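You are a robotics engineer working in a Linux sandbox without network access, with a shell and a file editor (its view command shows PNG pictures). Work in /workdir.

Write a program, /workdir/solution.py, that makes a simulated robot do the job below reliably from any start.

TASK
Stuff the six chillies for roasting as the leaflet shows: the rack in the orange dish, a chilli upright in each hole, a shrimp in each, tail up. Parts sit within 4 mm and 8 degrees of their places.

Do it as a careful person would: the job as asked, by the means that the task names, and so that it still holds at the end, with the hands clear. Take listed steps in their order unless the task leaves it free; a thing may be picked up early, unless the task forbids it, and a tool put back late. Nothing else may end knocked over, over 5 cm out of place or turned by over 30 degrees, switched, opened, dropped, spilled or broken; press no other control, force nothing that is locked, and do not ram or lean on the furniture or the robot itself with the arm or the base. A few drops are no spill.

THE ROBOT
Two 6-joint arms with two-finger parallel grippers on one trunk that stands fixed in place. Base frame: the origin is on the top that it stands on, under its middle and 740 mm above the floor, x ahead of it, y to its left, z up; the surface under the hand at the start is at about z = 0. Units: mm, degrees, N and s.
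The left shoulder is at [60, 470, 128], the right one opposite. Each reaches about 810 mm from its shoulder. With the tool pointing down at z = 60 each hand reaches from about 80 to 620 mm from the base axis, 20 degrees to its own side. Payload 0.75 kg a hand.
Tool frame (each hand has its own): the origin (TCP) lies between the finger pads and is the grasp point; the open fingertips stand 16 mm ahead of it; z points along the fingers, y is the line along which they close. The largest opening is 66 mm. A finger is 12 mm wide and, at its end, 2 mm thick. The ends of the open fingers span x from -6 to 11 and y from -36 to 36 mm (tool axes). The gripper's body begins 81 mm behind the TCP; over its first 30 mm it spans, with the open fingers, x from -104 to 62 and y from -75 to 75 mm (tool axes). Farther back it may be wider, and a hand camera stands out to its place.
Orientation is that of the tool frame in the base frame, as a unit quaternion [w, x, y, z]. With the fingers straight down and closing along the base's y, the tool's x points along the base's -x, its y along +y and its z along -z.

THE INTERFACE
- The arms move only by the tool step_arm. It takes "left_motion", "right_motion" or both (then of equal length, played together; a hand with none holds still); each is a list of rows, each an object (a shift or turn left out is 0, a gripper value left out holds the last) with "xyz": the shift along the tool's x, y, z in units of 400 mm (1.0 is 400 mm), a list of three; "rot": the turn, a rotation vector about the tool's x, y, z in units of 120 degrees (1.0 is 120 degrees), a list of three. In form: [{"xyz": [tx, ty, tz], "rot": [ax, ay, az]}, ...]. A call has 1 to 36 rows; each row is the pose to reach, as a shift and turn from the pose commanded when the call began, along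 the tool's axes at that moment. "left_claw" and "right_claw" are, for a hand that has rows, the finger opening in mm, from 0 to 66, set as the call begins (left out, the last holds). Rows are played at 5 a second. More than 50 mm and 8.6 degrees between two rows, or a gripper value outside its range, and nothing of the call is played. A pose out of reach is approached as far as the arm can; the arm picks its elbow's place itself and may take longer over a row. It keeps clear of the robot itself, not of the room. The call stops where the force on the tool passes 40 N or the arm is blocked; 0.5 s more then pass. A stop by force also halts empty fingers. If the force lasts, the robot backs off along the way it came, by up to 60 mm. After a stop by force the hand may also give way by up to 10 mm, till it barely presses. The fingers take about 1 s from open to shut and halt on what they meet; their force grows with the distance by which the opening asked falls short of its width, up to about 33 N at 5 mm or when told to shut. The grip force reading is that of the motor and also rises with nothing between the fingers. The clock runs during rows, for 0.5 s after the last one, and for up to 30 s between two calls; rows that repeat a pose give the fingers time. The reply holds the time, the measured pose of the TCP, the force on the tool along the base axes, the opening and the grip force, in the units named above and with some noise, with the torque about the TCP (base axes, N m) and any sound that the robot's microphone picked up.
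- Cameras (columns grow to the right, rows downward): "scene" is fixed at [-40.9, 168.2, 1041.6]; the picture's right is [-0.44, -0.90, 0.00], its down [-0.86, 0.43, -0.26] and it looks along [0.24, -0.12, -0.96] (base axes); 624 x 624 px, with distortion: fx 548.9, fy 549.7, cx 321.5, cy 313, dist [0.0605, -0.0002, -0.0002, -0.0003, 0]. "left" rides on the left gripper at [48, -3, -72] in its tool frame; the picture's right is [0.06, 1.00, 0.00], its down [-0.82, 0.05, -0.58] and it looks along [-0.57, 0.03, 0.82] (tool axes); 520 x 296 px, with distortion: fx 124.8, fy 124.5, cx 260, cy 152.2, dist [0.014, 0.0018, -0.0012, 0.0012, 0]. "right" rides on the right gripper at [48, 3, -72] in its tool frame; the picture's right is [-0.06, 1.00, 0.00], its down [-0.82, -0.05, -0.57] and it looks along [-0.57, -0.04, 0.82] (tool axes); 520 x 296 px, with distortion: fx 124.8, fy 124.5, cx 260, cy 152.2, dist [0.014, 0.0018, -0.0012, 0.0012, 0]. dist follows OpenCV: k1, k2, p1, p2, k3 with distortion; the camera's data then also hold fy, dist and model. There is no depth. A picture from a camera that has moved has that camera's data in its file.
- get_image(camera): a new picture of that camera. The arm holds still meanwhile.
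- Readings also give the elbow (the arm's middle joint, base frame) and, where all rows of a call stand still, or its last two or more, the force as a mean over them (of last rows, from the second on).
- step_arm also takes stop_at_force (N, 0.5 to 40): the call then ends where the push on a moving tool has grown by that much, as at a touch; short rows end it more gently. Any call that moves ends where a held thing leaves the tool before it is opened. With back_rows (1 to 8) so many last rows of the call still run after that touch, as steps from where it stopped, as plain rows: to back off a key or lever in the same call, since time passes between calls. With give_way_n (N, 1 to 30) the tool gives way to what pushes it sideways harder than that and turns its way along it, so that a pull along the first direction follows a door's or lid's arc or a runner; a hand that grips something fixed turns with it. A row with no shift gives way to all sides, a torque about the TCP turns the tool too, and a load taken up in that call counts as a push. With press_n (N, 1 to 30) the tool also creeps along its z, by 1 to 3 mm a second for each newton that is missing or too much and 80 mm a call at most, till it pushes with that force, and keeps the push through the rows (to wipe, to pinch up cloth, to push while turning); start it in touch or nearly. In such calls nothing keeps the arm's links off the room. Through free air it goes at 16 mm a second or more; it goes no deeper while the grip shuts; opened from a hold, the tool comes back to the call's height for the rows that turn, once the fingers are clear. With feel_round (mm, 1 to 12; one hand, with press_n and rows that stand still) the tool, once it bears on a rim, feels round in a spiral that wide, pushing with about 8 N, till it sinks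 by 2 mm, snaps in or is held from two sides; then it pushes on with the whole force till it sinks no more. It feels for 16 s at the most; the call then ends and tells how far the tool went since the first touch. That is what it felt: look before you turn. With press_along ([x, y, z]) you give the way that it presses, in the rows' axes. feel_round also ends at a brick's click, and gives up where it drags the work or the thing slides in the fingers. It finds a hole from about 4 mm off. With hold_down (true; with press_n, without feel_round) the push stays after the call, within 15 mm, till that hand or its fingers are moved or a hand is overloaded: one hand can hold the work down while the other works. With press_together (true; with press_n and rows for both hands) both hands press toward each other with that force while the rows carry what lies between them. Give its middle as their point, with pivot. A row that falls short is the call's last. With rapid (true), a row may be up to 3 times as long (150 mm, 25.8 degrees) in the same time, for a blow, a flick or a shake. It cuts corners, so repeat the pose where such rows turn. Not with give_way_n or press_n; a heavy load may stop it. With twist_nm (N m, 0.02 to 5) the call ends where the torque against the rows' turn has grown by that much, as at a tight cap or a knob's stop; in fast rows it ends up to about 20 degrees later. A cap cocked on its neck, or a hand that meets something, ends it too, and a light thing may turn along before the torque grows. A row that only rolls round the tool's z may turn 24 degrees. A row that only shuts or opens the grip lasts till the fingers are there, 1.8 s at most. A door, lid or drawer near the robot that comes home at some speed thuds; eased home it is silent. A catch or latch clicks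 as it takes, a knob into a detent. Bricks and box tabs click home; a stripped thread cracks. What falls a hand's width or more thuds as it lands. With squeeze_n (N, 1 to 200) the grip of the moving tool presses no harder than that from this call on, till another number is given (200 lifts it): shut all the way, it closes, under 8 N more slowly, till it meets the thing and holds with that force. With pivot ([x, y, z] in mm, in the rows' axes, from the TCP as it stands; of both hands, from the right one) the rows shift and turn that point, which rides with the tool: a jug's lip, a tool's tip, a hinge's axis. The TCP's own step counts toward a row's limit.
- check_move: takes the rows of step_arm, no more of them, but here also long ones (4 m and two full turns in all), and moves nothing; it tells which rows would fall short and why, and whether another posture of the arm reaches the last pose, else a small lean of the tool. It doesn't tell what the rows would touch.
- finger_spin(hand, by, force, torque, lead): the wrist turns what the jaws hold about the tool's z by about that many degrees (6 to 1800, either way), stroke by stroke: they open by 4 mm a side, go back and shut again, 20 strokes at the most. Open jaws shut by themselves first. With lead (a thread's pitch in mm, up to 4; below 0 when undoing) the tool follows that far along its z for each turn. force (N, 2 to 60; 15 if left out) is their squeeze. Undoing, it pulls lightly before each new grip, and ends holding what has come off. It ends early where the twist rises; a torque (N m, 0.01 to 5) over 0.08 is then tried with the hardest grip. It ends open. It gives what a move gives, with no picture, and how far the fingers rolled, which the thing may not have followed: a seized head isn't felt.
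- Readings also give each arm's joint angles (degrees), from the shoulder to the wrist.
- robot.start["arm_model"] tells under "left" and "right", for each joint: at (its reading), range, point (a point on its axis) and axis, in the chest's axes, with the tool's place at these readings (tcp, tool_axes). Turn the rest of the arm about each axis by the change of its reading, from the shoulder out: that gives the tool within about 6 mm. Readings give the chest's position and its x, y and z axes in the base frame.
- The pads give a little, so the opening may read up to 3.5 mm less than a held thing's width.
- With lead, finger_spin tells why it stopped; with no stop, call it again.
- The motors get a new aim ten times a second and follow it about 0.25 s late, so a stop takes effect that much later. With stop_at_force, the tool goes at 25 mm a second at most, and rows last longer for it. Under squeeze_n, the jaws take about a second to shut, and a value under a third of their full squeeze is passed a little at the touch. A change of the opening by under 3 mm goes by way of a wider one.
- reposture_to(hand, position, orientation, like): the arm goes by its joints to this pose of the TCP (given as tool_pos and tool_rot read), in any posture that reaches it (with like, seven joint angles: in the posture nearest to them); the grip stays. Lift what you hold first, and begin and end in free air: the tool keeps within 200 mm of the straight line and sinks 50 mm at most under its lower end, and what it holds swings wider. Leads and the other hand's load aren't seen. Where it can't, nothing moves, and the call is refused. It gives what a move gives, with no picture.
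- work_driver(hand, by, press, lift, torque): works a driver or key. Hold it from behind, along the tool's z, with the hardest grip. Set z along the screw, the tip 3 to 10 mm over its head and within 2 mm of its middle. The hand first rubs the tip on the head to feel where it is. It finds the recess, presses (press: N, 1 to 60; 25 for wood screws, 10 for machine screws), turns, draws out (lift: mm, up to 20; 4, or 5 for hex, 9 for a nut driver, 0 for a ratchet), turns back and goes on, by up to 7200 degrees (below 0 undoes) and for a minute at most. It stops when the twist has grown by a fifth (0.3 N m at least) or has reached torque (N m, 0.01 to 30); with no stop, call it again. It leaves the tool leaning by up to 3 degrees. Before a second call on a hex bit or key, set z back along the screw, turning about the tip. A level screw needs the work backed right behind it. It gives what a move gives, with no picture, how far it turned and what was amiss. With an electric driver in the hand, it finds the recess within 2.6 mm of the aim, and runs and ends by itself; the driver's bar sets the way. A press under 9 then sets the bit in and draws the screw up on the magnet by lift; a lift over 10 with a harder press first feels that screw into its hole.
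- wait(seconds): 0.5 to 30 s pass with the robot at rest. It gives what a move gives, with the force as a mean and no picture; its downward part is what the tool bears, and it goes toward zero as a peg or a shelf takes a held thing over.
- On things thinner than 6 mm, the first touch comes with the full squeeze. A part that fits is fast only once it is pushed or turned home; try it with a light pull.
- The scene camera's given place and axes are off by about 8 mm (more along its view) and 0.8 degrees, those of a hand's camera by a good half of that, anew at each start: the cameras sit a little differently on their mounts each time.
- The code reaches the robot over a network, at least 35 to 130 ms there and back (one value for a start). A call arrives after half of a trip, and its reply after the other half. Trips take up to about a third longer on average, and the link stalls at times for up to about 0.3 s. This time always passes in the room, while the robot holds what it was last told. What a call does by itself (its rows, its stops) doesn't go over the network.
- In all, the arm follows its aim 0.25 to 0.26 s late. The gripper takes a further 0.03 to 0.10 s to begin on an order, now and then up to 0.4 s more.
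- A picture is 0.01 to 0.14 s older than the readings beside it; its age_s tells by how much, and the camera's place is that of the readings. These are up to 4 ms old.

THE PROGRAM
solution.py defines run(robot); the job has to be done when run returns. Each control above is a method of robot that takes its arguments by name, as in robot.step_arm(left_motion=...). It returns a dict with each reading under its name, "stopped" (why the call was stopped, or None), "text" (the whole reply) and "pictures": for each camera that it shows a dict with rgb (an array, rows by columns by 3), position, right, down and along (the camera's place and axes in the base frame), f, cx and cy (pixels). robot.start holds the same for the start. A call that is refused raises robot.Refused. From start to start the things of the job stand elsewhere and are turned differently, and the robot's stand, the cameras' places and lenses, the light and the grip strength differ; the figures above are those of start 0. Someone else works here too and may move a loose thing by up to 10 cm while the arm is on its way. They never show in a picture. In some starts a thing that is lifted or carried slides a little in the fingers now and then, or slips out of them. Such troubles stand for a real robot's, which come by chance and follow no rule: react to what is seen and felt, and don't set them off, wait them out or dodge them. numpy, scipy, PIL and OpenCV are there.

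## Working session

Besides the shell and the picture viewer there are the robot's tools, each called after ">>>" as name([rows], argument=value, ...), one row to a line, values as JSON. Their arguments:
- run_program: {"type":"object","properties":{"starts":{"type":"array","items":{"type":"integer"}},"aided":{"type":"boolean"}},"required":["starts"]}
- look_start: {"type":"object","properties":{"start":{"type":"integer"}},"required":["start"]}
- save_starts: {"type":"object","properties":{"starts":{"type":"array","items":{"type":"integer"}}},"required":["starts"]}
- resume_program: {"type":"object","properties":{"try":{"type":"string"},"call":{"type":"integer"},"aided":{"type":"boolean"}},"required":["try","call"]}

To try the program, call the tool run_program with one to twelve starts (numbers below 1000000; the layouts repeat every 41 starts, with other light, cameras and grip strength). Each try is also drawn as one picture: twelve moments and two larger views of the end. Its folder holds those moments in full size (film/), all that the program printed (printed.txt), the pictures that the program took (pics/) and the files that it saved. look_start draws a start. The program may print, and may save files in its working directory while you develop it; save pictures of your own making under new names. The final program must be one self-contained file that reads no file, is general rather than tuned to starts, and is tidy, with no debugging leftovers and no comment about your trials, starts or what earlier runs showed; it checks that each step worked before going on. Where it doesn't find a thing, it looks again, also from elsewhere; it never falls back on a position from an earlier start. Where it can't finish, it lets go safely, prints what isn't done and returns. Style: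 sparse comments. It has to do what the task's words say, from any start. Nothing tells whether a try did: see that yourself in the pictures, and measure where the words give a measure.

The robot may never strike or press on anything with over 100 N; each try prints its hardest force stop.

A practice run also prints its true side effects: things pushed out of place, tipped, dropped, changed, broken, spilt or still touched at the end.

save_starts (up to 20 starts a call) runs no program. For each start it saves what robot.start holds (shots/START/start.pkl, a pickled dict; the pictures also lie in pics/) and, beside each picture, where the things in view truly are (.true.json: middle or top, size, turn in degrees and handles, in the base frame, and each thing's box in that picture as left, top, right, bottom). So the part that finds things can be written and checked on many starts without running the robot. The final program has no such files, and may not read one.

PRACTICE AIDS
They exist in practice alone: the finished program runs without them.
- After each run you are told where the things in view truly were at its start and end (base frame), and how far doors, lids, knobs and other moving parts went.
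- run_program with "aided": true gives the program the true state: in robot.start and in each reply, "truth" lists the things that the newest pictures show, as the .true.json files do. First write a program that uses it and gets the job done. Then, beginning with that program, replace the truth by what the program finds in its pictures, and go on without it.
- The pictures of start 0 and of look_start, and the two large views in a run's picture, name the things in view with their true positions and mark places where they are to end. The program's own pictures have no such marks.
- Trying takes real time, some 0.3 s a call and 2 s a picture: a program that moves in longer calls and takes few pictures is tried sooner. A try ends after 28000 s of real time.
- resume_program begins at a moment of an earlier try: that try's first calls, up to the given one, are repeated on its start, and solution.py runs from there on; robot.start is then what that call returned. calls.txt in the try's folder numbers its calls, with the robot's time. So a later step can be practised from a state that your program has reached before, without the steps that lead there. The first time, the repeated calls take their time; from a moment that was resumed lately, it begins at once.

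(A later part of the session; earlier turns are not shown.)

```bash
cd /workdir; cat src/job.py
```

```text
# --------------------------------------------------------------------- job

HOVER = 48.0
# A shrimp's tail topples it onto the rim unless its chilli leans inward a little; the rack stops that lean at CAP.
LEAN, CAP = 5.0, 6.3
TIPPED = np.array([-4.0, 0])  # where that leaves the mouth
HANG, PLAY = 13.0, 5.4  # a shrimp that hangs this deep in a mouth has this much room all round
SOFT, LAND, HEAD = 3, 0.0, 0.8  # held this lightly, a shrimp gives way in the fingers before it can push the rack
Plan = namedtuple("Plan", "score arm part grip how")
Stop = namedtuple("Stop", "score hole spin drop")


def about(point, turn):
    return pose(None, point) @ pose(rot(turn)) @ pose(None, -np.asarray(point, float))


def rocking(mouth):
    """A seated chilli rocks about its waist, which goes to the hole's outer side when it doesn't lean inward."""
    play = np.clip(mouth[0] + 1.5, 0, 1)
    return pose(None, [play, 0, 0]) @ about([0, 0, WAIST], np.degrees(np.cross(UP, [mouth[0] - play, mouth[1], 0]) / (LENGTH - WAIST)))


def astray(move):
    """How far this move of the rack takes its holes."""
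    return np.linalg.norm(apply(move, HOLES) - HOLES, axis=1).max()


def likelier(narrow, wide):
    return wide if wide.quality > narrow.quality + 0.08 else narrow


def best(plans, what):
    plan = max(plans, key=lambda plan: plan.score, default=None)
    if plan is None or plan.score == -np.inf:
        raise Setback("no way to " + what)
    return plan


class Job(Bench):
    def __init__(self, robot):
        super().__init__(robot)
        self.kept, self.unchecked = set(), set()
        self.drift = pose()

    def holder(self):
        return next((arm for arm in self.arms if arm.held is not None), None)

    def is_open(self, food, hole):
        return self.standing(food, hole) is None and (food is CHILLI or self.standing(CHILLI, hole) is not None)

    def room_for(self, *parts):
        return self.room(None, [*parts, *self.arms, *(arm.held for arm in self.arms)])

    def close_on(self, arm, part, grip, hold, refresh):
        """Come down on a part, looking on the way, and grip it. `grip` is the tool's pose in its frame."""
        self.make_way(arm)
        self.open_wide(arm)
        entry = backed(grip, 14) if hold.aside else grip
        self.travel(arm, arm.solve(raised(part.T @ entry, HOVER), 1.0))
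        refresh(self.look(arm))
        arm.grip(hold.opening, rows=2)
        self.reach(arm, raised(part.T @ entry, 0 if hold.aside else 20), within=2.0, point=pad(hold.depth))
        miss = self.reach(arm, part.T @ grip, 7, 1.2, pad(hold.depth))
        if np.linalg.norm(miss) > 4.5:
            raise Setback(f"the fingers didn't get round the {part.kind.name}")
        if not hold.width[0] < arm.grip(0, hold.squeeze, rows=7) < hold.width[1]:
            arm.grip(hold.opening)
            raise Setback(f"the fingers missed the {part.kind.name}")
        off_centre = (inv(arm.T) @ part.T @ grip @ [*pad(hold.depth), 1])[1]
        part.put(shifted(part.T, -off_centre * arm.T[:3, 1]), lambda: arm.T)
        arm.held, arm.load, part.hole, part.hold = part, part.kind.mass, None, hold

    def see_rack(self, view):
        if "rack" not in view.shown:
            self.doubted.add("rack")
            raise Setback("the rack isn't where it was")

    def measure_held(self, *views):
        """See how the part sits in the fingers; False while in doubt. One picture alone isn't believed on a long slide."""
        part = views[0].arm.held
        sights, pivot = [(view.from_hand(), Room().hides) for view in views], pose(None, pad(part.hold.depth))
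        narrow, wide = (fit(part.kind, part.local, pivot, spread, sights, filled=False) for spread in ([2, 3, 2, 1.2, 0.6, 1.2], [2, 14, 2, 6, 0.6, 6]))
        found = likelier(narrow, wide)
        if found.quality < 0.85 - 0.11 * len(views) or len(views) == 1 and found is wide and gap(narrow.T, wide.T)[0] > 3:
            return False
        part.local = found.T
        return True

    def study_held(self, arm, poses):
        """Look at the held part from these poses of the tool, till it is plain how it sits."""
        views = []
        for T in poses:
            if T is not None:
                q = arm.solve(T, 1.0)
                if q is None:
                    continue
                self.travel(arm, q)
            views.append(self.look(arm))
            if self.measure_held(*views):
                return True
        return False

    def let_go(self, arm, carrier):
        part = arm.held
        part.put(part.T, self.carrier(carrier))
        arm.held, arm.load = None, 0.0
        arm.grip(part.hold.release, arm.limit)
        return part

    def withdraw(self, arm, back=35.0):
        for mm, up in ((back, 30), (back, 10), (0, 45), (back / 2, 10), (0, 20)):
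            T = backed(arm.T, mm)
            first, second = arm.line(T), arm.line(raised(T, up), start=T)
            if first and second:
                return self.check(arm, arm.follow(first + second))

    # The rack

    def rack_ends(self, rack, dish):
        return min((dish @ pose(rot([0, 0, turn])) for turn in (0, 180)), key=lambda T: gap(rack, T)[1])

    def plan_rack(self):
        rack, dish = self.world.spot("rack"), raised(self.world.spot("dish"), FLOOR)
        goal, room = self.rack_ends(rack, dish), self.room_for("rack", "dish")
        stops = [rack, raised(rack, HOVER), raised(blend(rack, goal, 0.5), HOVER), raised(goal, HOVER), goal]
        plans = []
        for arm, (lean, grip) in product(self.arms, top_grips(RACK.top)):
            score = ease(arm, room, [T @ grip for T in stops], 48, 100) - abs(lean) / 2
            if score > -np.inf:
                spare = SHOULDER_NM - arm.chain.weight(arm.solve(rack @ grip), RACK.mass)[1]
                plans.append(Plan(score + 30 * min(spare - 0.6, 0), arm, None, grip, None))
        return best(plans, "carry the rack")

    def lift_rack(self):
        self.confirm(self.nearer_arm(self.world.spot("rack")[:3, 3]), *{"rack", "dish"} & (self.world.known | {"rack"}))
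        plan = self.plan_rack()
        arm, rack = plan.arm, Part(RACK, self.carrier("rack"), self.world.spot("rack"))
        self.close_on(arm, rack, plan.grip, RACK.top, self.see_rack)
        self.parts.append(rack)
        self.world.known.discard("rack")
        self.seated = self.fallen = False
        self.reach(arm, raised(arm.T, HOVER), free=False)
        return arm

    def over(self, arm, T, height):
        """The tool's pose with the held rack this high over T."""
        return raised(self.rack_ends(arm.held.T, T), height) @ inv(arm.held.local)

    def bring_rack(self, arm):
        """Hold the rack over the dish. It hides the dish from its own hand, so the other hand looks."""
        other = self.other(arm)
        self.measure_held(self.look(arm))
        for _ in range(4):
            if "dish" not in self.world.known - self.doubted:
                before = self.world.spot("dish")
                self.hold_aside(arm, before[:3, 3])
                self.locate("dish")
                unmoved = gap(before, self.world.spot("dish"))[0] < 5
            else:
                unmoved = False
            dish = self.world.spot("dish")
            self.make_way(arm)
            self.travel(arm, arm.solve(self.over(arm, dish, FLOOR + HOVER), 1.0))
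            room, away = self.free_space(other), bearing(dish[:3, 3] - other.chain.shoulder)
            around = (gaze(other, room, self.balls(other), dish[:3, 3], distance, away + turn + 180, away + turn, slant, 15)
                      for distance, turn, slant in product((230, 290), (-45, -20, 0, 20, 45), (40, 55)))
            if unmoved or self.peer(other, "dish", around, 3):
                return self.make_way(arm)
            self.doubted.add("dish")
        raise Setback("the dish doesn't stay in its place")

    def hold_aside(self, arm, spot):
        self.make_way(arm)
        room, balls, plans = self.free_space(arm), self.balls(arm), []
        for way, far in product(range(0, 360, 30), (130, 180)):
            q = arm.solve(pose(arm.T[:3, :3], spot * [1, 1, 0] + far * heading(way) + (DECK + HOVER + 15) * UP))
            if q is not None and clearance(arm, room, q, balls) > 15:
                seen = np.linalg.norm(arm.tool(q)[:3, 3] - self.other(arm).chain.shoulder)
                plans.append(Plan(far / 10 + seen / 30 - strain(q), arm, None, None, q))
        self.travel(arm, best(plans, "hold the rack aside").how)

    def lower_rack(self, arm):
        """Set the rack into the dish. An end that catches on the rim tilts it, and the aim is shifted away from that end."""
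        rack, aim = arm.held, np.zeros(3)

        def tool(height):
            return self.over(arm, shifted(self.world.spot("dish"), aim), FLOOR + height)

        for _ in range(4):
            if not self.study_held(arm, [None, tool(HOVER + 20), tool(HOVER + 40)]):
                raise Setback("the rack isn't seen in the fingers")
            self.reach(arm, tool(32), 15, 1.0, free=False)
            self.reach(arm, tool(9), 5, free=False)
            self.study_held(arm, [None, None])
            slope = rack.T[:3, 2] * [1, 1, 0]
            if np.linalg.norm(slope) < 0.05 and rack.T[2, 3] < FLOOR + 16:
                break
            aim += 20 * slope
            self.reach(arm, raised(arm.T, 30), free=False)
        else:
            raise Setback("the rack doesn't go into the dish")
        self.reach(arm, tool(2.5), 3, 0.9, free=False)
        self.parts.remove(self.let_go(arm, "dish"))
        outward = np.sign(rack.T[0, 1])
        self.world.put_into("rack", "dish", flat_pose(*rack.T[:2, 3], bearing(outward * rack.T[:3, 0]), FLOOR))
        self.world.loosen("rack", 2.5, 1.5)
        self.world.known.discard("dish")
        self.seated = True
        self.withdraw(arm, 30)

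    def rack_misfit(self):
        """How far the rack is from the dish's middle, judged by the handles from both ends."""
        self.confirm(self.nearer_arm(self.world.spot("rack")[:3, 3]), "rack")
        views = []
        for turn in (0, 35, -35):
            for end in (1, -1):
                target = apply(self.world.spot("rack"), [end * 70, 0, DECK])
                arm, toward = self.nearer_arm(apply(self.world.spot("rack"), [end * 400, 0, 0])), bearing(-end * self.world.spot("rack")[:3, 0]) + turn
                view = self.glance(arm, target, 170, toward + 180, toward, 25, 18)
                if view is not None and "rack" in view.shown:
                    views.append(view)
            if not views:
                self.doubted.add("rack")
                raise Setback("the rack isn't seen")
            dish = raised(self.world.spot("rack"), -FLOOR)
            found = self.measure(Handle, dish, dish, [0.01, 0.01, 2, 3, 3, 0.01], views, ["dish", *self.arms])
            if found.quality > 0.45 and found.count > 20:
                self.world.put_into("dish", "rack", found.T)
                self.world.known.discard("dish")
                self.drift = inv(found.T) @ dish
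                return astray(self.drift)
        self.drift = pose()
        return np.inf

    def nudge_rack(self):
        """Slide the rack to the dish's middle by the tab at the end that is farther off."""
        home = inv(self.drift)
        end = max((pose(rot([0, 0, turn])) @ pose(None, [92, 0, 0]) for turn in (0, 180)), key=lambda end: gap(end, home @ end)[0])
        tab = Part(TAB, self.carrier("rack"), self.world.spot("rack") @ end)
        arm, _ = self.regrip(tab, [(0, None, [])])
        self.parts.append(tab)
        self.unchecked.update(part.hole for part in self.parts if part.kind is SHRIMP and part.hole is not None)
        goal = self.world.spot("rack") @ home
        for _ in range(4):
            self.world.loosen("rack", 1.5, 1.0)
            self.look(arm)
            now = self.world.spot("rack")
            if astray(inv(now) @ goal) < 0.8:
                break
            self.reach(arm, goal @ inv(now) @ arm.T, 1.5, 0.6, pad(TAB.top.depth), free=False)
            self.world.put_into("rack", "rack", goal)
        self.drop_tab(arm)

    def drop_tab(self, arm):
        self.parts.remove(self.let_go(arm, "rack"))
        self.world.loosen("rack", 1.5, 1.0)
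        self.withdraw(arm)

    def seat_rack(self, allowed):
        """See that the rack sits within so many mm of the dish's middle."""
        for turn in range(7):
            misfit = self.rack_misfit() if self.seated else np.inf
            if misfit < allowed + 0.15 * turn:
                return
            if misfit < 7:
                self.nudge_rack()
            elif all(part.hole is None for part in self.parts):
                arm = self.holder() or self.lift_rack()
                self.bring_rack(arm)
                self.lower_rack(arm)
            else:
                break
        raise Setback("the rack isn't seen to sit in the middle of the dish")

    # Planning for chillies and shrimps

    def seat(self, hole):
        return self.world.spot("rack") @ CHILLI.seat(hole)

    def berth(self, food, hole, spin=0.0):
        """Where a part is to be let down to."""
        if food is CHILLI:
            return self.seat(hole) @ about([0, 0, WAIST], [0, -LEAN, 0]) @ pose(rot([0, 0, spin]))
        return self.standing(CHILLI, hole).T @ pose(rot([0, 0, spin]), [0, 0, food.level])

    def hanging(self, hole, point):
        """The pose of a shrimp that hangs through this point of the mouth's plane."""
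        return self.seat(hole) @ pose(rot([0, -LEAN, 0]), [*point, LENGTH]) @ pose(None, [0, 0, -HANG])

    def perch(self, hole):
        """A shrimp's pose on its tipped chilli's floor. The head goes a little outward, to make up for the lean."""
        across = self.mouth(hole)[1]
        return self.seat(hole) @ pose(rot([-1.3 * across, -6, 0]), [HEAD, -0.3 * across, SHRIMP.level + LAND])

    def stops(self, arm, room, food, hole, grip, hold, drops):
        """The turns about the upright with which a part can be let into a hole; a shrimp's right turn is much preferred."""
        for spin in range(0, 360, 10) if hold is not food.top else [0]:
            T, cost = self.berth(food, hole, spin), 0
            if food is SHRIMP and spin:
                cost = 25 if room.gaps(placed(T @ pose(rot([0, 10, 0])), food.balls[-4:])).min() > 3 else np.inf
            above = ease(arm, room, [raised(T, HOVER) @ grip], hold.release) - cost
            for drop in drops if above > -np.inf else []:
                P = raised(T, drop) @ grip
                yield Stop(above + ease(arm, room, [P, backed(P, 35)], hold.release) - drop + drops[0], hole, spin, drop)

    def best_stop(self, arm, room, food, hole, grip, hold, drops):
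        """Where to stand a part first: a shrimp may be moved on from another chilli of the row."""
        stop = max([Stop(-np.inf, hole, 0, 0), *self.stops(arm, room, food, hole, grip, hold, drops)])
        if food is SHRIMP and hold is not food.top and stop.score < -45:
< truncated lines 312-461 >
...[0, 0, 85])[1]
            part.put(part.T @ pose(rot([np.clip(-0.4 * aside, -3.5, 3.5), 0, 0])))
        self.close_on(plan.arm, part, plan.grip, part.kind.top, self.see_rack)
        return plan.arm, plan.how

    def straighten(self, hole):
        part, T = self.standing(CHILLI, hole), self.berth(CHILLI, hole)
        arm, _ = self.regrip(part, [(0, None, [raised(T, 4)])])
        grip, tip = inv(part.local), part.local[:3, 3]
        self.reach(arm, raised(part.T, 4) @ grip)
        self.reach(arm, raised(T, 4) @ grip, 3, 0.8, tip)
        self.reach(arm, raised(T, 0.3) @ grip, 2, 0.8, tip, free=False)
        self.release(arm, hole)

    def lean_chilli(self, hole, mouth):
        self.standing(CHILLI, hole).put(self.seat(hole) @ rocking(mouth))

    def mouth(self, hole):
        return apply(inv(self.seat(hole)) @ self.standing(CHILLI, hole).T, [0, 0, LENGTH])[:2]

    def sight_mouth(self, arm, hole):
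        mouth = find_mouth(self.look(arm), self.seat(hole))
        if mouth is not None:
            self.lean_chilli(hole, mouth)
        return mouth

    def tip_chilli(self, arm, hole):
        """Push a chilli's mouth inward with the head of its lifted shrimp. The touch also tells how the shrimp sits in the fingers."""
        part, touch = arm.held, np.array([0, 0, HANG])
        self.sight_mouth(arm, hole)
        for _ in range(3):
            way = unit(TIPPED - self.mouth(hole) - [2, 0])
            self.reach(arm, self.hanging(hole, TIPPED + PLAY * way) @ inv(part.local), 2, free=False, lead=1, squeeze_n=SOFT)
            before, mouth = self.mouth(hole), self.sight_mouth(arm, hole)
            if mouth is None:
                return self.lean_chilli(hole, TIPPED)
            seat, tipped = self.seat(hole), mouth[0] < -3.1
            point = apply(inv(seat) @ part.T, touch)
            short = np.clip(PLAY * way[0] + mouth[0] - point[0], -3, 5)
            if not tipped and np.linalg.norm(mouth - before) < 0.6:
                short += 1
            turn = -1.2 * max(short, 0) if tipped else 0.7 * short
            part.put(seat @ pose(None, [short, 0, 0]) @ about(point, [0, turn, 0]) @ inv(seat) @ part.T)
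            if tipped:
                return

    def nestle(self, hole):
        """Turn a shrimp's tail outward, tip its chilli inward, and stand the shrimp on its head."""
        part = self.standing(SHRIMP, hole)
        arm, (poses, spin) = self.regrip(part, list(self.turns(part)))
        self.reach(arm, poses[0] @ inv(part.local), 8)
        path = [arm.solve(T @ inv(part.local), 1.0) for T in poses[1:] + [self.hanging(hole, self.mouth(hole) - [2, 0])] * (not spin)]
        if any(q is None for q in path):
            raise Setback(f"the {arm.side} arm doesn't reach")
        self.check(arm, arm.follow(path))
        if not spin:
            self.tip_chilli(arm, hole)
        T, grip, head = raised(self.berth(SHRIMP, hole, spin), 2) if spin else self.perch(hole), inv(part.local), part.local[:3, 3]
        if not spin:
            self.reach(arm, T @ pose(None, [-1, 0, 22]) @ grip, 3)
        self.reach(arm, T @ pose(None, [-0.7, 0, 4]) @ grip, 6, 0.9, head)
        self.reach(arm, T @ grip, 1.5, free=False)
        self.release(arm, hole, spin)

    def lift_out(self, part, hole):
        T = self.berth(SHRIMP, hole)
        arm, _ = self.regrip(part, [(0, None, [raised(T, HOVER), T])])
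        self.reach(arm, raised(arm.T, HOVER))

    # Checking

    def measure_standing(self, part, views):
        level, spread = (WAIST, [3, 3, 0.01, 1, 1, 1.2]) if part.kind is CHILLI else (20, [3.5, 4, 6, 1.5, 1.5, 2])
        chilli, pivot = self.standing(CHILLI, part.hole), pose(None, [0, 0, level])
        room = self.room(views[0].arm, [part, chilli])

        def hides(eye, pts):
            return room.hides(eye, pts) | (part is not chilli and walled_in(*(apply(inv(chilli.T), p) for p in (eye, pts))))

        guesses, fits, sights = [(part.T, 1), (part.T, 2.5)], [], [(view, hides) for view in views]
        if part.kind is SHRIMP:
            upright = raised(self.berth(SHRIMP, part.hole, self.spin(part)), 1.5)
            guesses += [(upright @ pose(rot(11 * heading(way))), 1.3) for way in range(0, 360, 45)]
            guesses += [(upright @ pose(rot([0, 0, spin]) @ rot([0, 7, 0])), 2) for spin in range(30, 360, 30)]
        for T, wide in guesses:
            for search, scale in ((True, wide), (False, 1.5), (False, 1.5)):
                found = fit(part.kind, T, T @ pivot, scale * np.array(spread), sights, search)
                T = found.T
            fits.append(found)
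            if max(found.quality for found in fits) > (0.78 if len(fits) < 10 else 0.7):
                break
        found = grounded = max(fits, key=lambda found: found.quality)
        # A shrimp's lean shows better once its hidden head is taken to stand on the floor.
        for _ in range(3 * (part.kind is SHRIMP)):
            T = raised(grounded.T, self.seat(part.hole)[2, 3] + SHRIMP.level + 0.6 - grounded.T[2, 3])
            grounded = fit(SHRIMP, T, T @ pivot, [5, 12, 9, 2.2, 2.2, 0.3], sights, False)
        return likelier(grounded, found)

    def update_standing(self, part, views):
        """Take a standing part's pose from these pictures if they bear it out; gives by what margin they do."""
        found = self.measure_standing(part, views)
        if found.quality > part.kind.standing_bar:
            part.put(found.T)
            mouth = apply(inv(self.seat(part.hole)) @ part.T, [0, 0, LENGTH])
            if part.kind is CHILLI and mouth[2] < LENGTH + 2:
                self.lean_chilli(part.hole, mouth[:2])
        return found.quality - part.kind.standing_bar

    def spin(self, part):
        return bearing((inv(self.berth(SHRIMP, part.hole)) @ part.T)[:3, 0])

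    def contents(self, hole):
        return [part for part in (self.standing(CHILLI, hole), self.standing(SHRIMP, hole)) if part is not None]

    def views_of(self, wishes):
        """Pictures of the rack, each of a hole from a side and at a slant."""
        arm = next((arm for arm in self.arms if arm not in self.parked), self.nearer_arm(self.world.spot("rack")[:3, 3]))
        self.confirm(arm, "rack")
        for hole, turn, slant in wishes:
            target = apply(self.world.spot("rack"), HOLES[hole] + [0, 0, 30])
            toward = bearing(target - arm.chain.shoulder) + turn
            view = self.glance(arm, target, 140, toward + 180, toward, slant, 13)
            if view is not None and "rack" in view.shown:
                yield view

    def inspect(self, hole):
        """Measure what stands in a hole, from two sides or more."""
        parts, views, margins = self.contents(hole), [], []
        for view in self.views_of((hole, turn, slant) for turn, slant in ((-50, 40), (50, 40), (0, 10), (-90, 25), (90, 25))):
            views.append(view)
            if len(views) > 2 or len(views) == 2 and angle(*(view.C[:3, 3] - raised(self.seat(hole), LENGTH)[:3, 3] for view in views)) > 25:
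                margins = [self.update_standing(part, views) for part in parts]
                if min(margins, default=1) > (0.11 if len(views) == 2 else 0):
                    break
        if parts and not margins:
            self.doubted.add("rack")
            raise Setback("the rack isn't seen")
        self.unchecked.discard(hole)
        if parts and margins[-1] <= 0:
            self.parts.remove(parts[-1])
            raise Setback(f"the {parts[-1].kind.name} doesn't stand in its place")

    def audit(self):
        """Measure what stands in all holes; one that stays in doubt gets pictures of its own."""
        views = list(self.views_of(((0, -50, 40), (5, -50, 40), (2, 50, 40), (3, 50, 40))))
        self.unchecked = {hole for hole in range(6)
                          if len(views) < 3 or min((self.update_standing(part, views) for part in self.contents(hole)), default=1) < 0.06}
        while self.unchecked:
            self.inspect(min(self.unchecked))

    def recall(self, food):
        """A part that lies nowhere may stand in the rack after all."""
        for hole in range(6):
            if self.count(food) < 6 and self.is_open(food, hole):
                self.parts.append(Part(food, pose, pose()))
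                self.place(self.parts[-1], hole)
                with suppress(Setback):
                    self.inspect(hole)

    def posture(self, part):
        """A standing part's turn (sideways, outward, round the upright) and the shift of its middle, against its place."""
        local = inv(part.kind.seat(part.hole)) @ part.local
        return rotvec(local[:3, :3]), part.kind.centre(local) - part.kind.middle

    def is_crooked(self, part, slack=0.0):
        (sideways, outward, spin), shift = self.posture(part)
        if part.kind is CHILLI:
            return shift[2] > (1.5 if self.standing(SHRIMP, part.hole) is None else 3.2)
        lean = 1.1 * outward if outward > 0 else max(outward, 0.3 - CAP)
        return np.linalg.norm([sideways, lean, spin]) > 7 + slack or abs(shift[1]) > 3.2 + slack

    def is_off(self, shrimp, slack=0.0):
        return np.linalg.norm(np.minimum(self.posture(shrimp)[1], [np.inf, np.inf, 1.9])) > 3.5 + slack

    # The order of the work

    def fill(self, food, hole):
        """Get a part to stand in a hole, a shrimp with its tail outward."""
        for _ in range(16):
            part = self.standing(food, hole)
            stray = next((part for part in self.parts if part.kind is SHRIMP and part.hole is not None and part not in self.kept), None)
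            if self.holder() is not None:
                self.deliver(self.holder(), hole)
            elif self.unchecked:
                self.inspect(min(self.unchecked))
            elif food is SHRIMP and self.standing(CHILLI, hole) is None:
                return
            elif part is None:
                self.lift_out(stray, hole) if food is SHRIMP and stray else self.fetch(food, hole)
            elif food is CHILLI and self.is_crooked(part) and self.standing(SHRIMP, hole) is None:
                self.straighten(hole)
            elif food is SHRIMP and abs(self.spin(part)) > 12:
                self.nestle(hole)
            else:
                return self.kept.add(part)
        raise Setback(f"the {food.name} doesn't get into its place")

    def set_right(self, slack):
        """Act on what the last audit found."""
        lacking = [(food, hole) for food, hole in product((CHILLI, SHRIMP), range(6)) if self.is_open(food, hole)]
        for food, hole in lacking:
            if food is SHRIMP:
                self.persist(self.fill, CHILLI, hole, tries=2)
            self.persist(self.fill, food, hole, tries=2)
        for hole in (0, 2, 1, 3, 5, 4):
            shrimp = self.standing(SHRIMP, hole)
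            if len(self.contents(hole)) == 2 and (self.is_crooked(shrimp, slack) or self.is_off(shrimp, slack)):
                self.persist(self.nestle, hole, tries=1)
                if self.holder() is not None:
                    self.persist(self.fill, SHRIMP, hole, tries=2)

    def faults(self, slack):
        for food, hole in product((CHILLI, SHRIMP), range(6)):
            part = self.standing(food, hole)
            if part is None:
                yield f"the {food.name} of hole {hole + 1} is missing"
            elif self.is_crooked(part, slack):
                yield f"the {food.name} of hole {hole + 1} is crooked"
            elif food is SHRIMP and self.is_off(part, slack):
                yield f"the shrimp of hole {hole + 1} leans on the rim, {np.linalg.norm(self.posture(part)[1]):.0f} mm from its place"

    def recover(self):
        for arm in self.arms:
            with suppress(Setback, self.robot.Refused):
                if arm.held is not None and arm.held.kind is TAB:
                    self.drop_tab(arm)
                if clearance(arm, self.room(arm, [arm.held]), arm.q, self.balls(arm)) < 12 or arm.held is None and arm.T[2, 3] < 100:
                    self.withdraw(arm, 0 if arm.held else 35)

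    def set_down(self, arm):
        """Be rid of a held part: on its board if that can be done, else just over what lies under it."""
        part = arm.held
        if isinstance(part.kind, Food):
            with suppress(Setback):
                return self.lay_down(arm, next((hole for hole in range(6) if self.standing(CHILLI, hole)), 0) if part.kind is SHRIMP else 0)
        if arm.held is part:
            room, balls = self.room(arm, [part]), self.balls(arm)
            drop = next(mm for mm in range(0, 900, 2) if room.gaps(placed(raised(arm.T, -mm), balls)).min() < 2)
            with suppress(Setback):
                self.reach(arm, raised(arm.T, -drop), 5, free=False)
            if arm.held is part:
                self.lose(arm)
            self.withdraw(arm)

    def persist(self, step, *details, tries=5):
        for _ in range(tries):
            try:
                step(*details)
                return True
            except (Setback, self.robot.Refused) as why:
                print(f"Setback: {why}.")
                self.recover()
        if self.holder() is not None:
            with suppress(Setback, self.robot.Refused):
                self.set_down(self.holder())
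        return False

    def order(self, food):
        """The far row first; in each row, first the hole farthest from where the parts lie."""
        holes, board = apply(self.world.spot("rack"), HOLES), self.world.spot(food.board)[:3, 3]
        return sorted(range(6), key=lambda hole: (hole // 3, -np.linalg.norm(holes[hole] - board)))

    def work(self):
        """Do the job; returns what isn't done."""
        if not self.persist(self.survey, tries=2):
            return ["the things weren't all found, so nothing was begun"]
        for food in (CHILLI, SHRIMP):
            self.persist(self.search, food)
        if not self.persist(self.seat_rack, 2.5):
            return ["the rack isn't in the dish, and no chilli or shrimp is in place"]
        for hole in self.order(CHILLI):
            self.persist(self.fill, CHILLI, hole)
        self.persist(self.seat_rack, 1.4, tries=2)
        for hole in self.order(SHRIMP):
            self.persist(self.fill, SHRIMP, hole)
        for turn in range(21):
            slack = min(0.1 * max(turn - 2, 0), 0.6)
            centred = turn % 3 or self.persist(self.seat_rack, 2.6 + slack if turn else 1.6, tries=2)
            checked = self.persist(self.audit, tries=3)
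            left = list(self.faults(slack)) + ["the rack isn't seen to be centred"] * (not centred) + ["the holes aren't all checked"] * (not checked)
            if not left or turn == 20:
                return left
            self.set_right(slack)


def run(robot):
    job = Job(robot)
    left = job.work()
    for arm in job.arms:
        job.persist(job.park, arm, tries=2)
    print("Not done: " + "; ".join(left) + "." if left else "All six chillies are stuffed.")
```

```bash
cd /workdir; sed -n 305,465p src/job.py
```

```text
                P = raised(T, drop) @ grip
                yield Stop(above + ease(arm, room, [P, backed(P, 35)], hold.release) - drop + drops[0], hole, spin, drop)

    def best_stop(self, arm, room, food, hole, grip, hold, drops):
        """Where to stand a part first: a shrimp may be moved on from another chilli of the row."""
        stop = max([Stop(-np.inf, hole, 0, 0), *self.stops(arm, room, food, hole, grip, hold, drops)])
        if food is SHRIMP and hold is not food.top and stop.score < -45:
            for other in range(6):
                if other != hole and other // 3 == hole // 3 and self.is_open(food, other):
                    stop = max([stop, *(s._replace(score=min(s.score, -30) - 15) for s in self.stops(arm, room, food, other, grip, hold, drops))])
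        return stop

    def fetches(self, food, T, around, hole, ends):
        """The ways to take a part that lies at T to a hole; `ends` remembers how each would end."""
        for arm, hold in product(self.arms, food.sides):
            for key, grip in side_grips(hold, T, hold.leans).items():
                case = (arm, hold, key, T[2, 1] > 0)
                if ends.get(case, 0) == -np.inf:
                    continue
                score = ease(arm, around, [T @ grip, raised(T, HOVER) @ grip], hold.opening)
                if score > -np.inf:
                    if case not in ends:
                        ends[case] = self.best_stop(arm, self.room_for(), food, hole, grip, hold, hold.drops[:2]).score
                    yield Plan(score + ends[case] - hold.cost - abs(key[2] - 33) / 4 - 4 * (arm in self.parked), arm, None, grip, hold)

    def plan_fetch(self, food, hole):
        """The best part to fetch; failing that, one to lift with a steeper hand and lay down better."""
        plans, ends, hold = [], {}, food.sides[0]
        for part in self.lying(food):
            around = self.room_for(part)
            urge = 200 * (self.ground(*part.centre[:2])[0] == "rack")
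            plans += [plan._replace(score=plan.score + urge, part=part) for plan in self.fetches(food, part.T, around, hole, ends)]
            for arm, (key, grip) in product(self.arms, side_grips(hold, part.T, (0, 10, 20, 30)).items()):
                score = ease(arm, around, [part.T @ grip, raised(part.T, HOVER) @ grip], hold.opening)
                plans.append(Plan(score + urge - 80 - key[2] / 3 - np.linalg.norm(part.centre - arm.chain.shoulder) / 50, arm, part, grip, hold))
        return best(plans, f"pick up a {food.name}")

    def plan_rest(self, arm, hole):
        """A free spot on the board from which the held part can be fetched."""
        part, board = arm.held, self.world.spot(arm.held.kind.board)
        food, room, grip = part.kind, self.room_for(), inv(part.local)
        options, ends = [], {}
        for x, y, yaw, rest in product(range(-80, 81, 40), range(-80, 81, 40), range(0, 360, 30), range(len(food.rests))):
            T = food.lying(*apply(board, [x, y, 0])[:2], yaw, rest, BOARD)
            if (T @ grip)[2, 2] < -0.5 and room.gaps(placed(raised(T, 12), food.balls)).min() > 8:
                options.append((ease(arm, room, [raised(T, 2) @ grip, raised(T, HOVER) @ grip], part.hold.opening), len(options), T))
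        plans = []
        for score, _, T in sorted(options, reverse=True)[:150]:
            if score > -np.inf:
                onward = max((plan.score for plan in self.fetches(food, T, room, hole, ends)), default=-np.inf)
                plans.append(Plan(score + max(onward, -200) - gap(T, part.T)[1] / 30, arm, part, grip, T))
        return best(plans, f"lay the {food.name} down").how

    def plan_regrip(self, part, ways):
        """How to grip a standing part from above for one of these ways, each with its cost and the poses that it takes."""
        room, hold, plans = self.room_for(part), part.kind.top, []
        outboard = 25 if part.kind is TAB else -3  # the worth of having the camera on the outer side
        for arm, (lean, grip) in product(self.arms, top_grips(hold)):
            start = ease(arm, room, [part.T @ grip, raised(part.T, HOVER) @ grip], hold.opening) - abs(lean) / 3 - 4 * (arm in self.parked) + outboard * (grip[0, 0] > 0)
            for cost, way, poses in ways if start > -np.inf else []:
                plans.append(Plan(start + ease(arm, room, [T @ grip for T in poses], hold.release) - cost, arm, part, grip, way))
        return best(plans, f"grip the {part.kind.name} from above")

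    def turns(self, part):
        """The ways to turn a standing shrimp's tail outward, or at a cost halfway, while its head stays in the chilli."""
        hole, spin = part.hole, self.spin(part)
        others = self.room_for(part, self.standing(CHILLI, hole))
        for start, lift in product((spin, spin - 360 * np.sign(spin)), (25, 15, 5)):
            for end in (0, spin / 2) if start == spin and abs(spin) > 40 else (0,):
                poses = [raised(self.berth(SHRIMP, hole, s), lift) for s in np.linspace(start, end, int(abs(start - end) / 8) + 2)]
                free = min(others.gaps(placed(T, SHRIMP.balls[3:])).min() for T in poses)
                if free > 1:
                    last = [raised(self.berth(SHRIMP, hole, end), 2)] if end else [self.hanging(hole, TIPPED - [PLAY, 0]), self.perch(hole)]
                    yield abs(start) / 30 - lift / 5 + 2 * max(7 - free, 0) + 60 * bool(end), (poses, end), [part.T, *poses, *last]

    # Handling chillies and shrimps

    def fetch(self, food, hole):
        self.search(food)
        if not self.lying(food):
            self.recall(food)
            raise Setback(f"no {food.name} is left to fetch")
        _, arm, part, grip, hold = self.plan_fetch(food, hole)
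        known = self.count(food)

        def refresh(view):
            self.review(view, food, part)
            if part not in self.parts or self.count(food) < known:
                raise Setback(f"a {food.name} isn't where it was")

        self.close_on(arm, part, grip, hold, refresh)
        self.reach(arm, raised(arm.T, HOVER), 16)
        self.measure_held(self.look(arm))

    def lay_down(self, arm, hole):
        part, T = arm.held, self.plan_rest(arm, hole)
        self.travel(arm, arm.solve(raised(T, HOVER) @ inv(part.local), 1.0))
        self.measure_held(self.look(arm))
        self.reach(arm, raised(T, 20) @ inv(part.local), within=2.0)
        self.reach(arm, raised(T, 2) @ inv(part.local), 6, 1.5)
        self.let_go(arm, part.kind.board).put(T)
        self.withdraw(arm, 20)

    def deliver(self, arm, hole):
        """Stand the held part in the rack, or lay it down where this grip won't do."""
        part = arm.held
        self.confirm(arm, "rack")
        stop = self.best_stop(arm, self.room_for(), part.kind, hole, inv(part.local), part.hold, part.hold.drops)
        if stop.score == -np.inf or not self.stand(arm, *stop[1:]):
            self.lay_down(arm, hole)

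    def stand(self, arm, hole, spin, drop):
        """Let the held part down into its place, unless it has slid. False if it can't be seen how it sits."""
        part, before = arm.held, arm.held.local

        def tool(height):
            return raised(self.berth(part.kind, hole, spin), height) @ inv(part.local)

        if not self.study_held(arm, [tool(HOVER + rise) for rise in (6, 36, 66)]) and part.hold is not part.kind.top:
            return False
        if gap(arm.T, tool(HOVER + 6))[0] > 12:
            self.travel(arm, arm.solve(tool(HOVER + 6), 1.0))
            self.look(arm)
        if "rack" not in self.doubted and gap(before, part.local)[0] < 5:
            for height, step, within in ((HOVER, 12, 1.5), (drop + 14, 8, 1.2), (drop, 5, 1.2)):
                self.reach(arm, tool(height), step, within, part.local[:3, 3])
            self.release(arm, hole, spin)
        return True

    def place(self, part, hole, spin=0.0):
        """Note a part as standing in a hole, till a look tells better."""
        part.put(self.berth(part.kind, hole, spin * (part.kind is SHRIMP)), self.carrier("rack"))
        part.hole = hole
        self.unchecked.add(hole)

    def release(self, arm, hole, spin=0.0):
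        self.place(self.let_go(arm, "rack"), hole, spin)
        self.world.loosen("rack", 0.6, 0.3)
        self.withdraw(arm)

    def lose(self, arm):
        """What slips out over an empty hole may have gone into it."""
        part, T = arm.held, arm.held.T
        super().lose(arm)
        for hole in range(6) if isinstance(part.kind, Food) else []:
            if self.is_open(part.kind, hole):
                local = inv(self.berth(part.kind, hole)) @ T
                if np.linalg.norm(local[:2, 3]) < 18:
                    self.place(part, hole, bearing(local[:3, 0]))
                    self.parts.append(part)

    def regrip(self, part, ways):
        plan = self.plan_regrip(part, ways)
        self.unchecked.update({part.hole} - {None})
        if part.kind is SHRIMP:
            # The fingers aim to right a leaning shrimp a little: an error toward its lean would push the rack.
            aside = apply(inv(part.T) @ self.seat(part.hole), [0, 0, 85])[1]
            part.put(part.T @ pose(rot([np.clip(-0.4 * aside, -3.5, 3.5), 0, 0])))
        self.close_on(plan.arm, part, plan.grip, part.kind.top, self.see_rack)
        return plan.arm, plan.how
```

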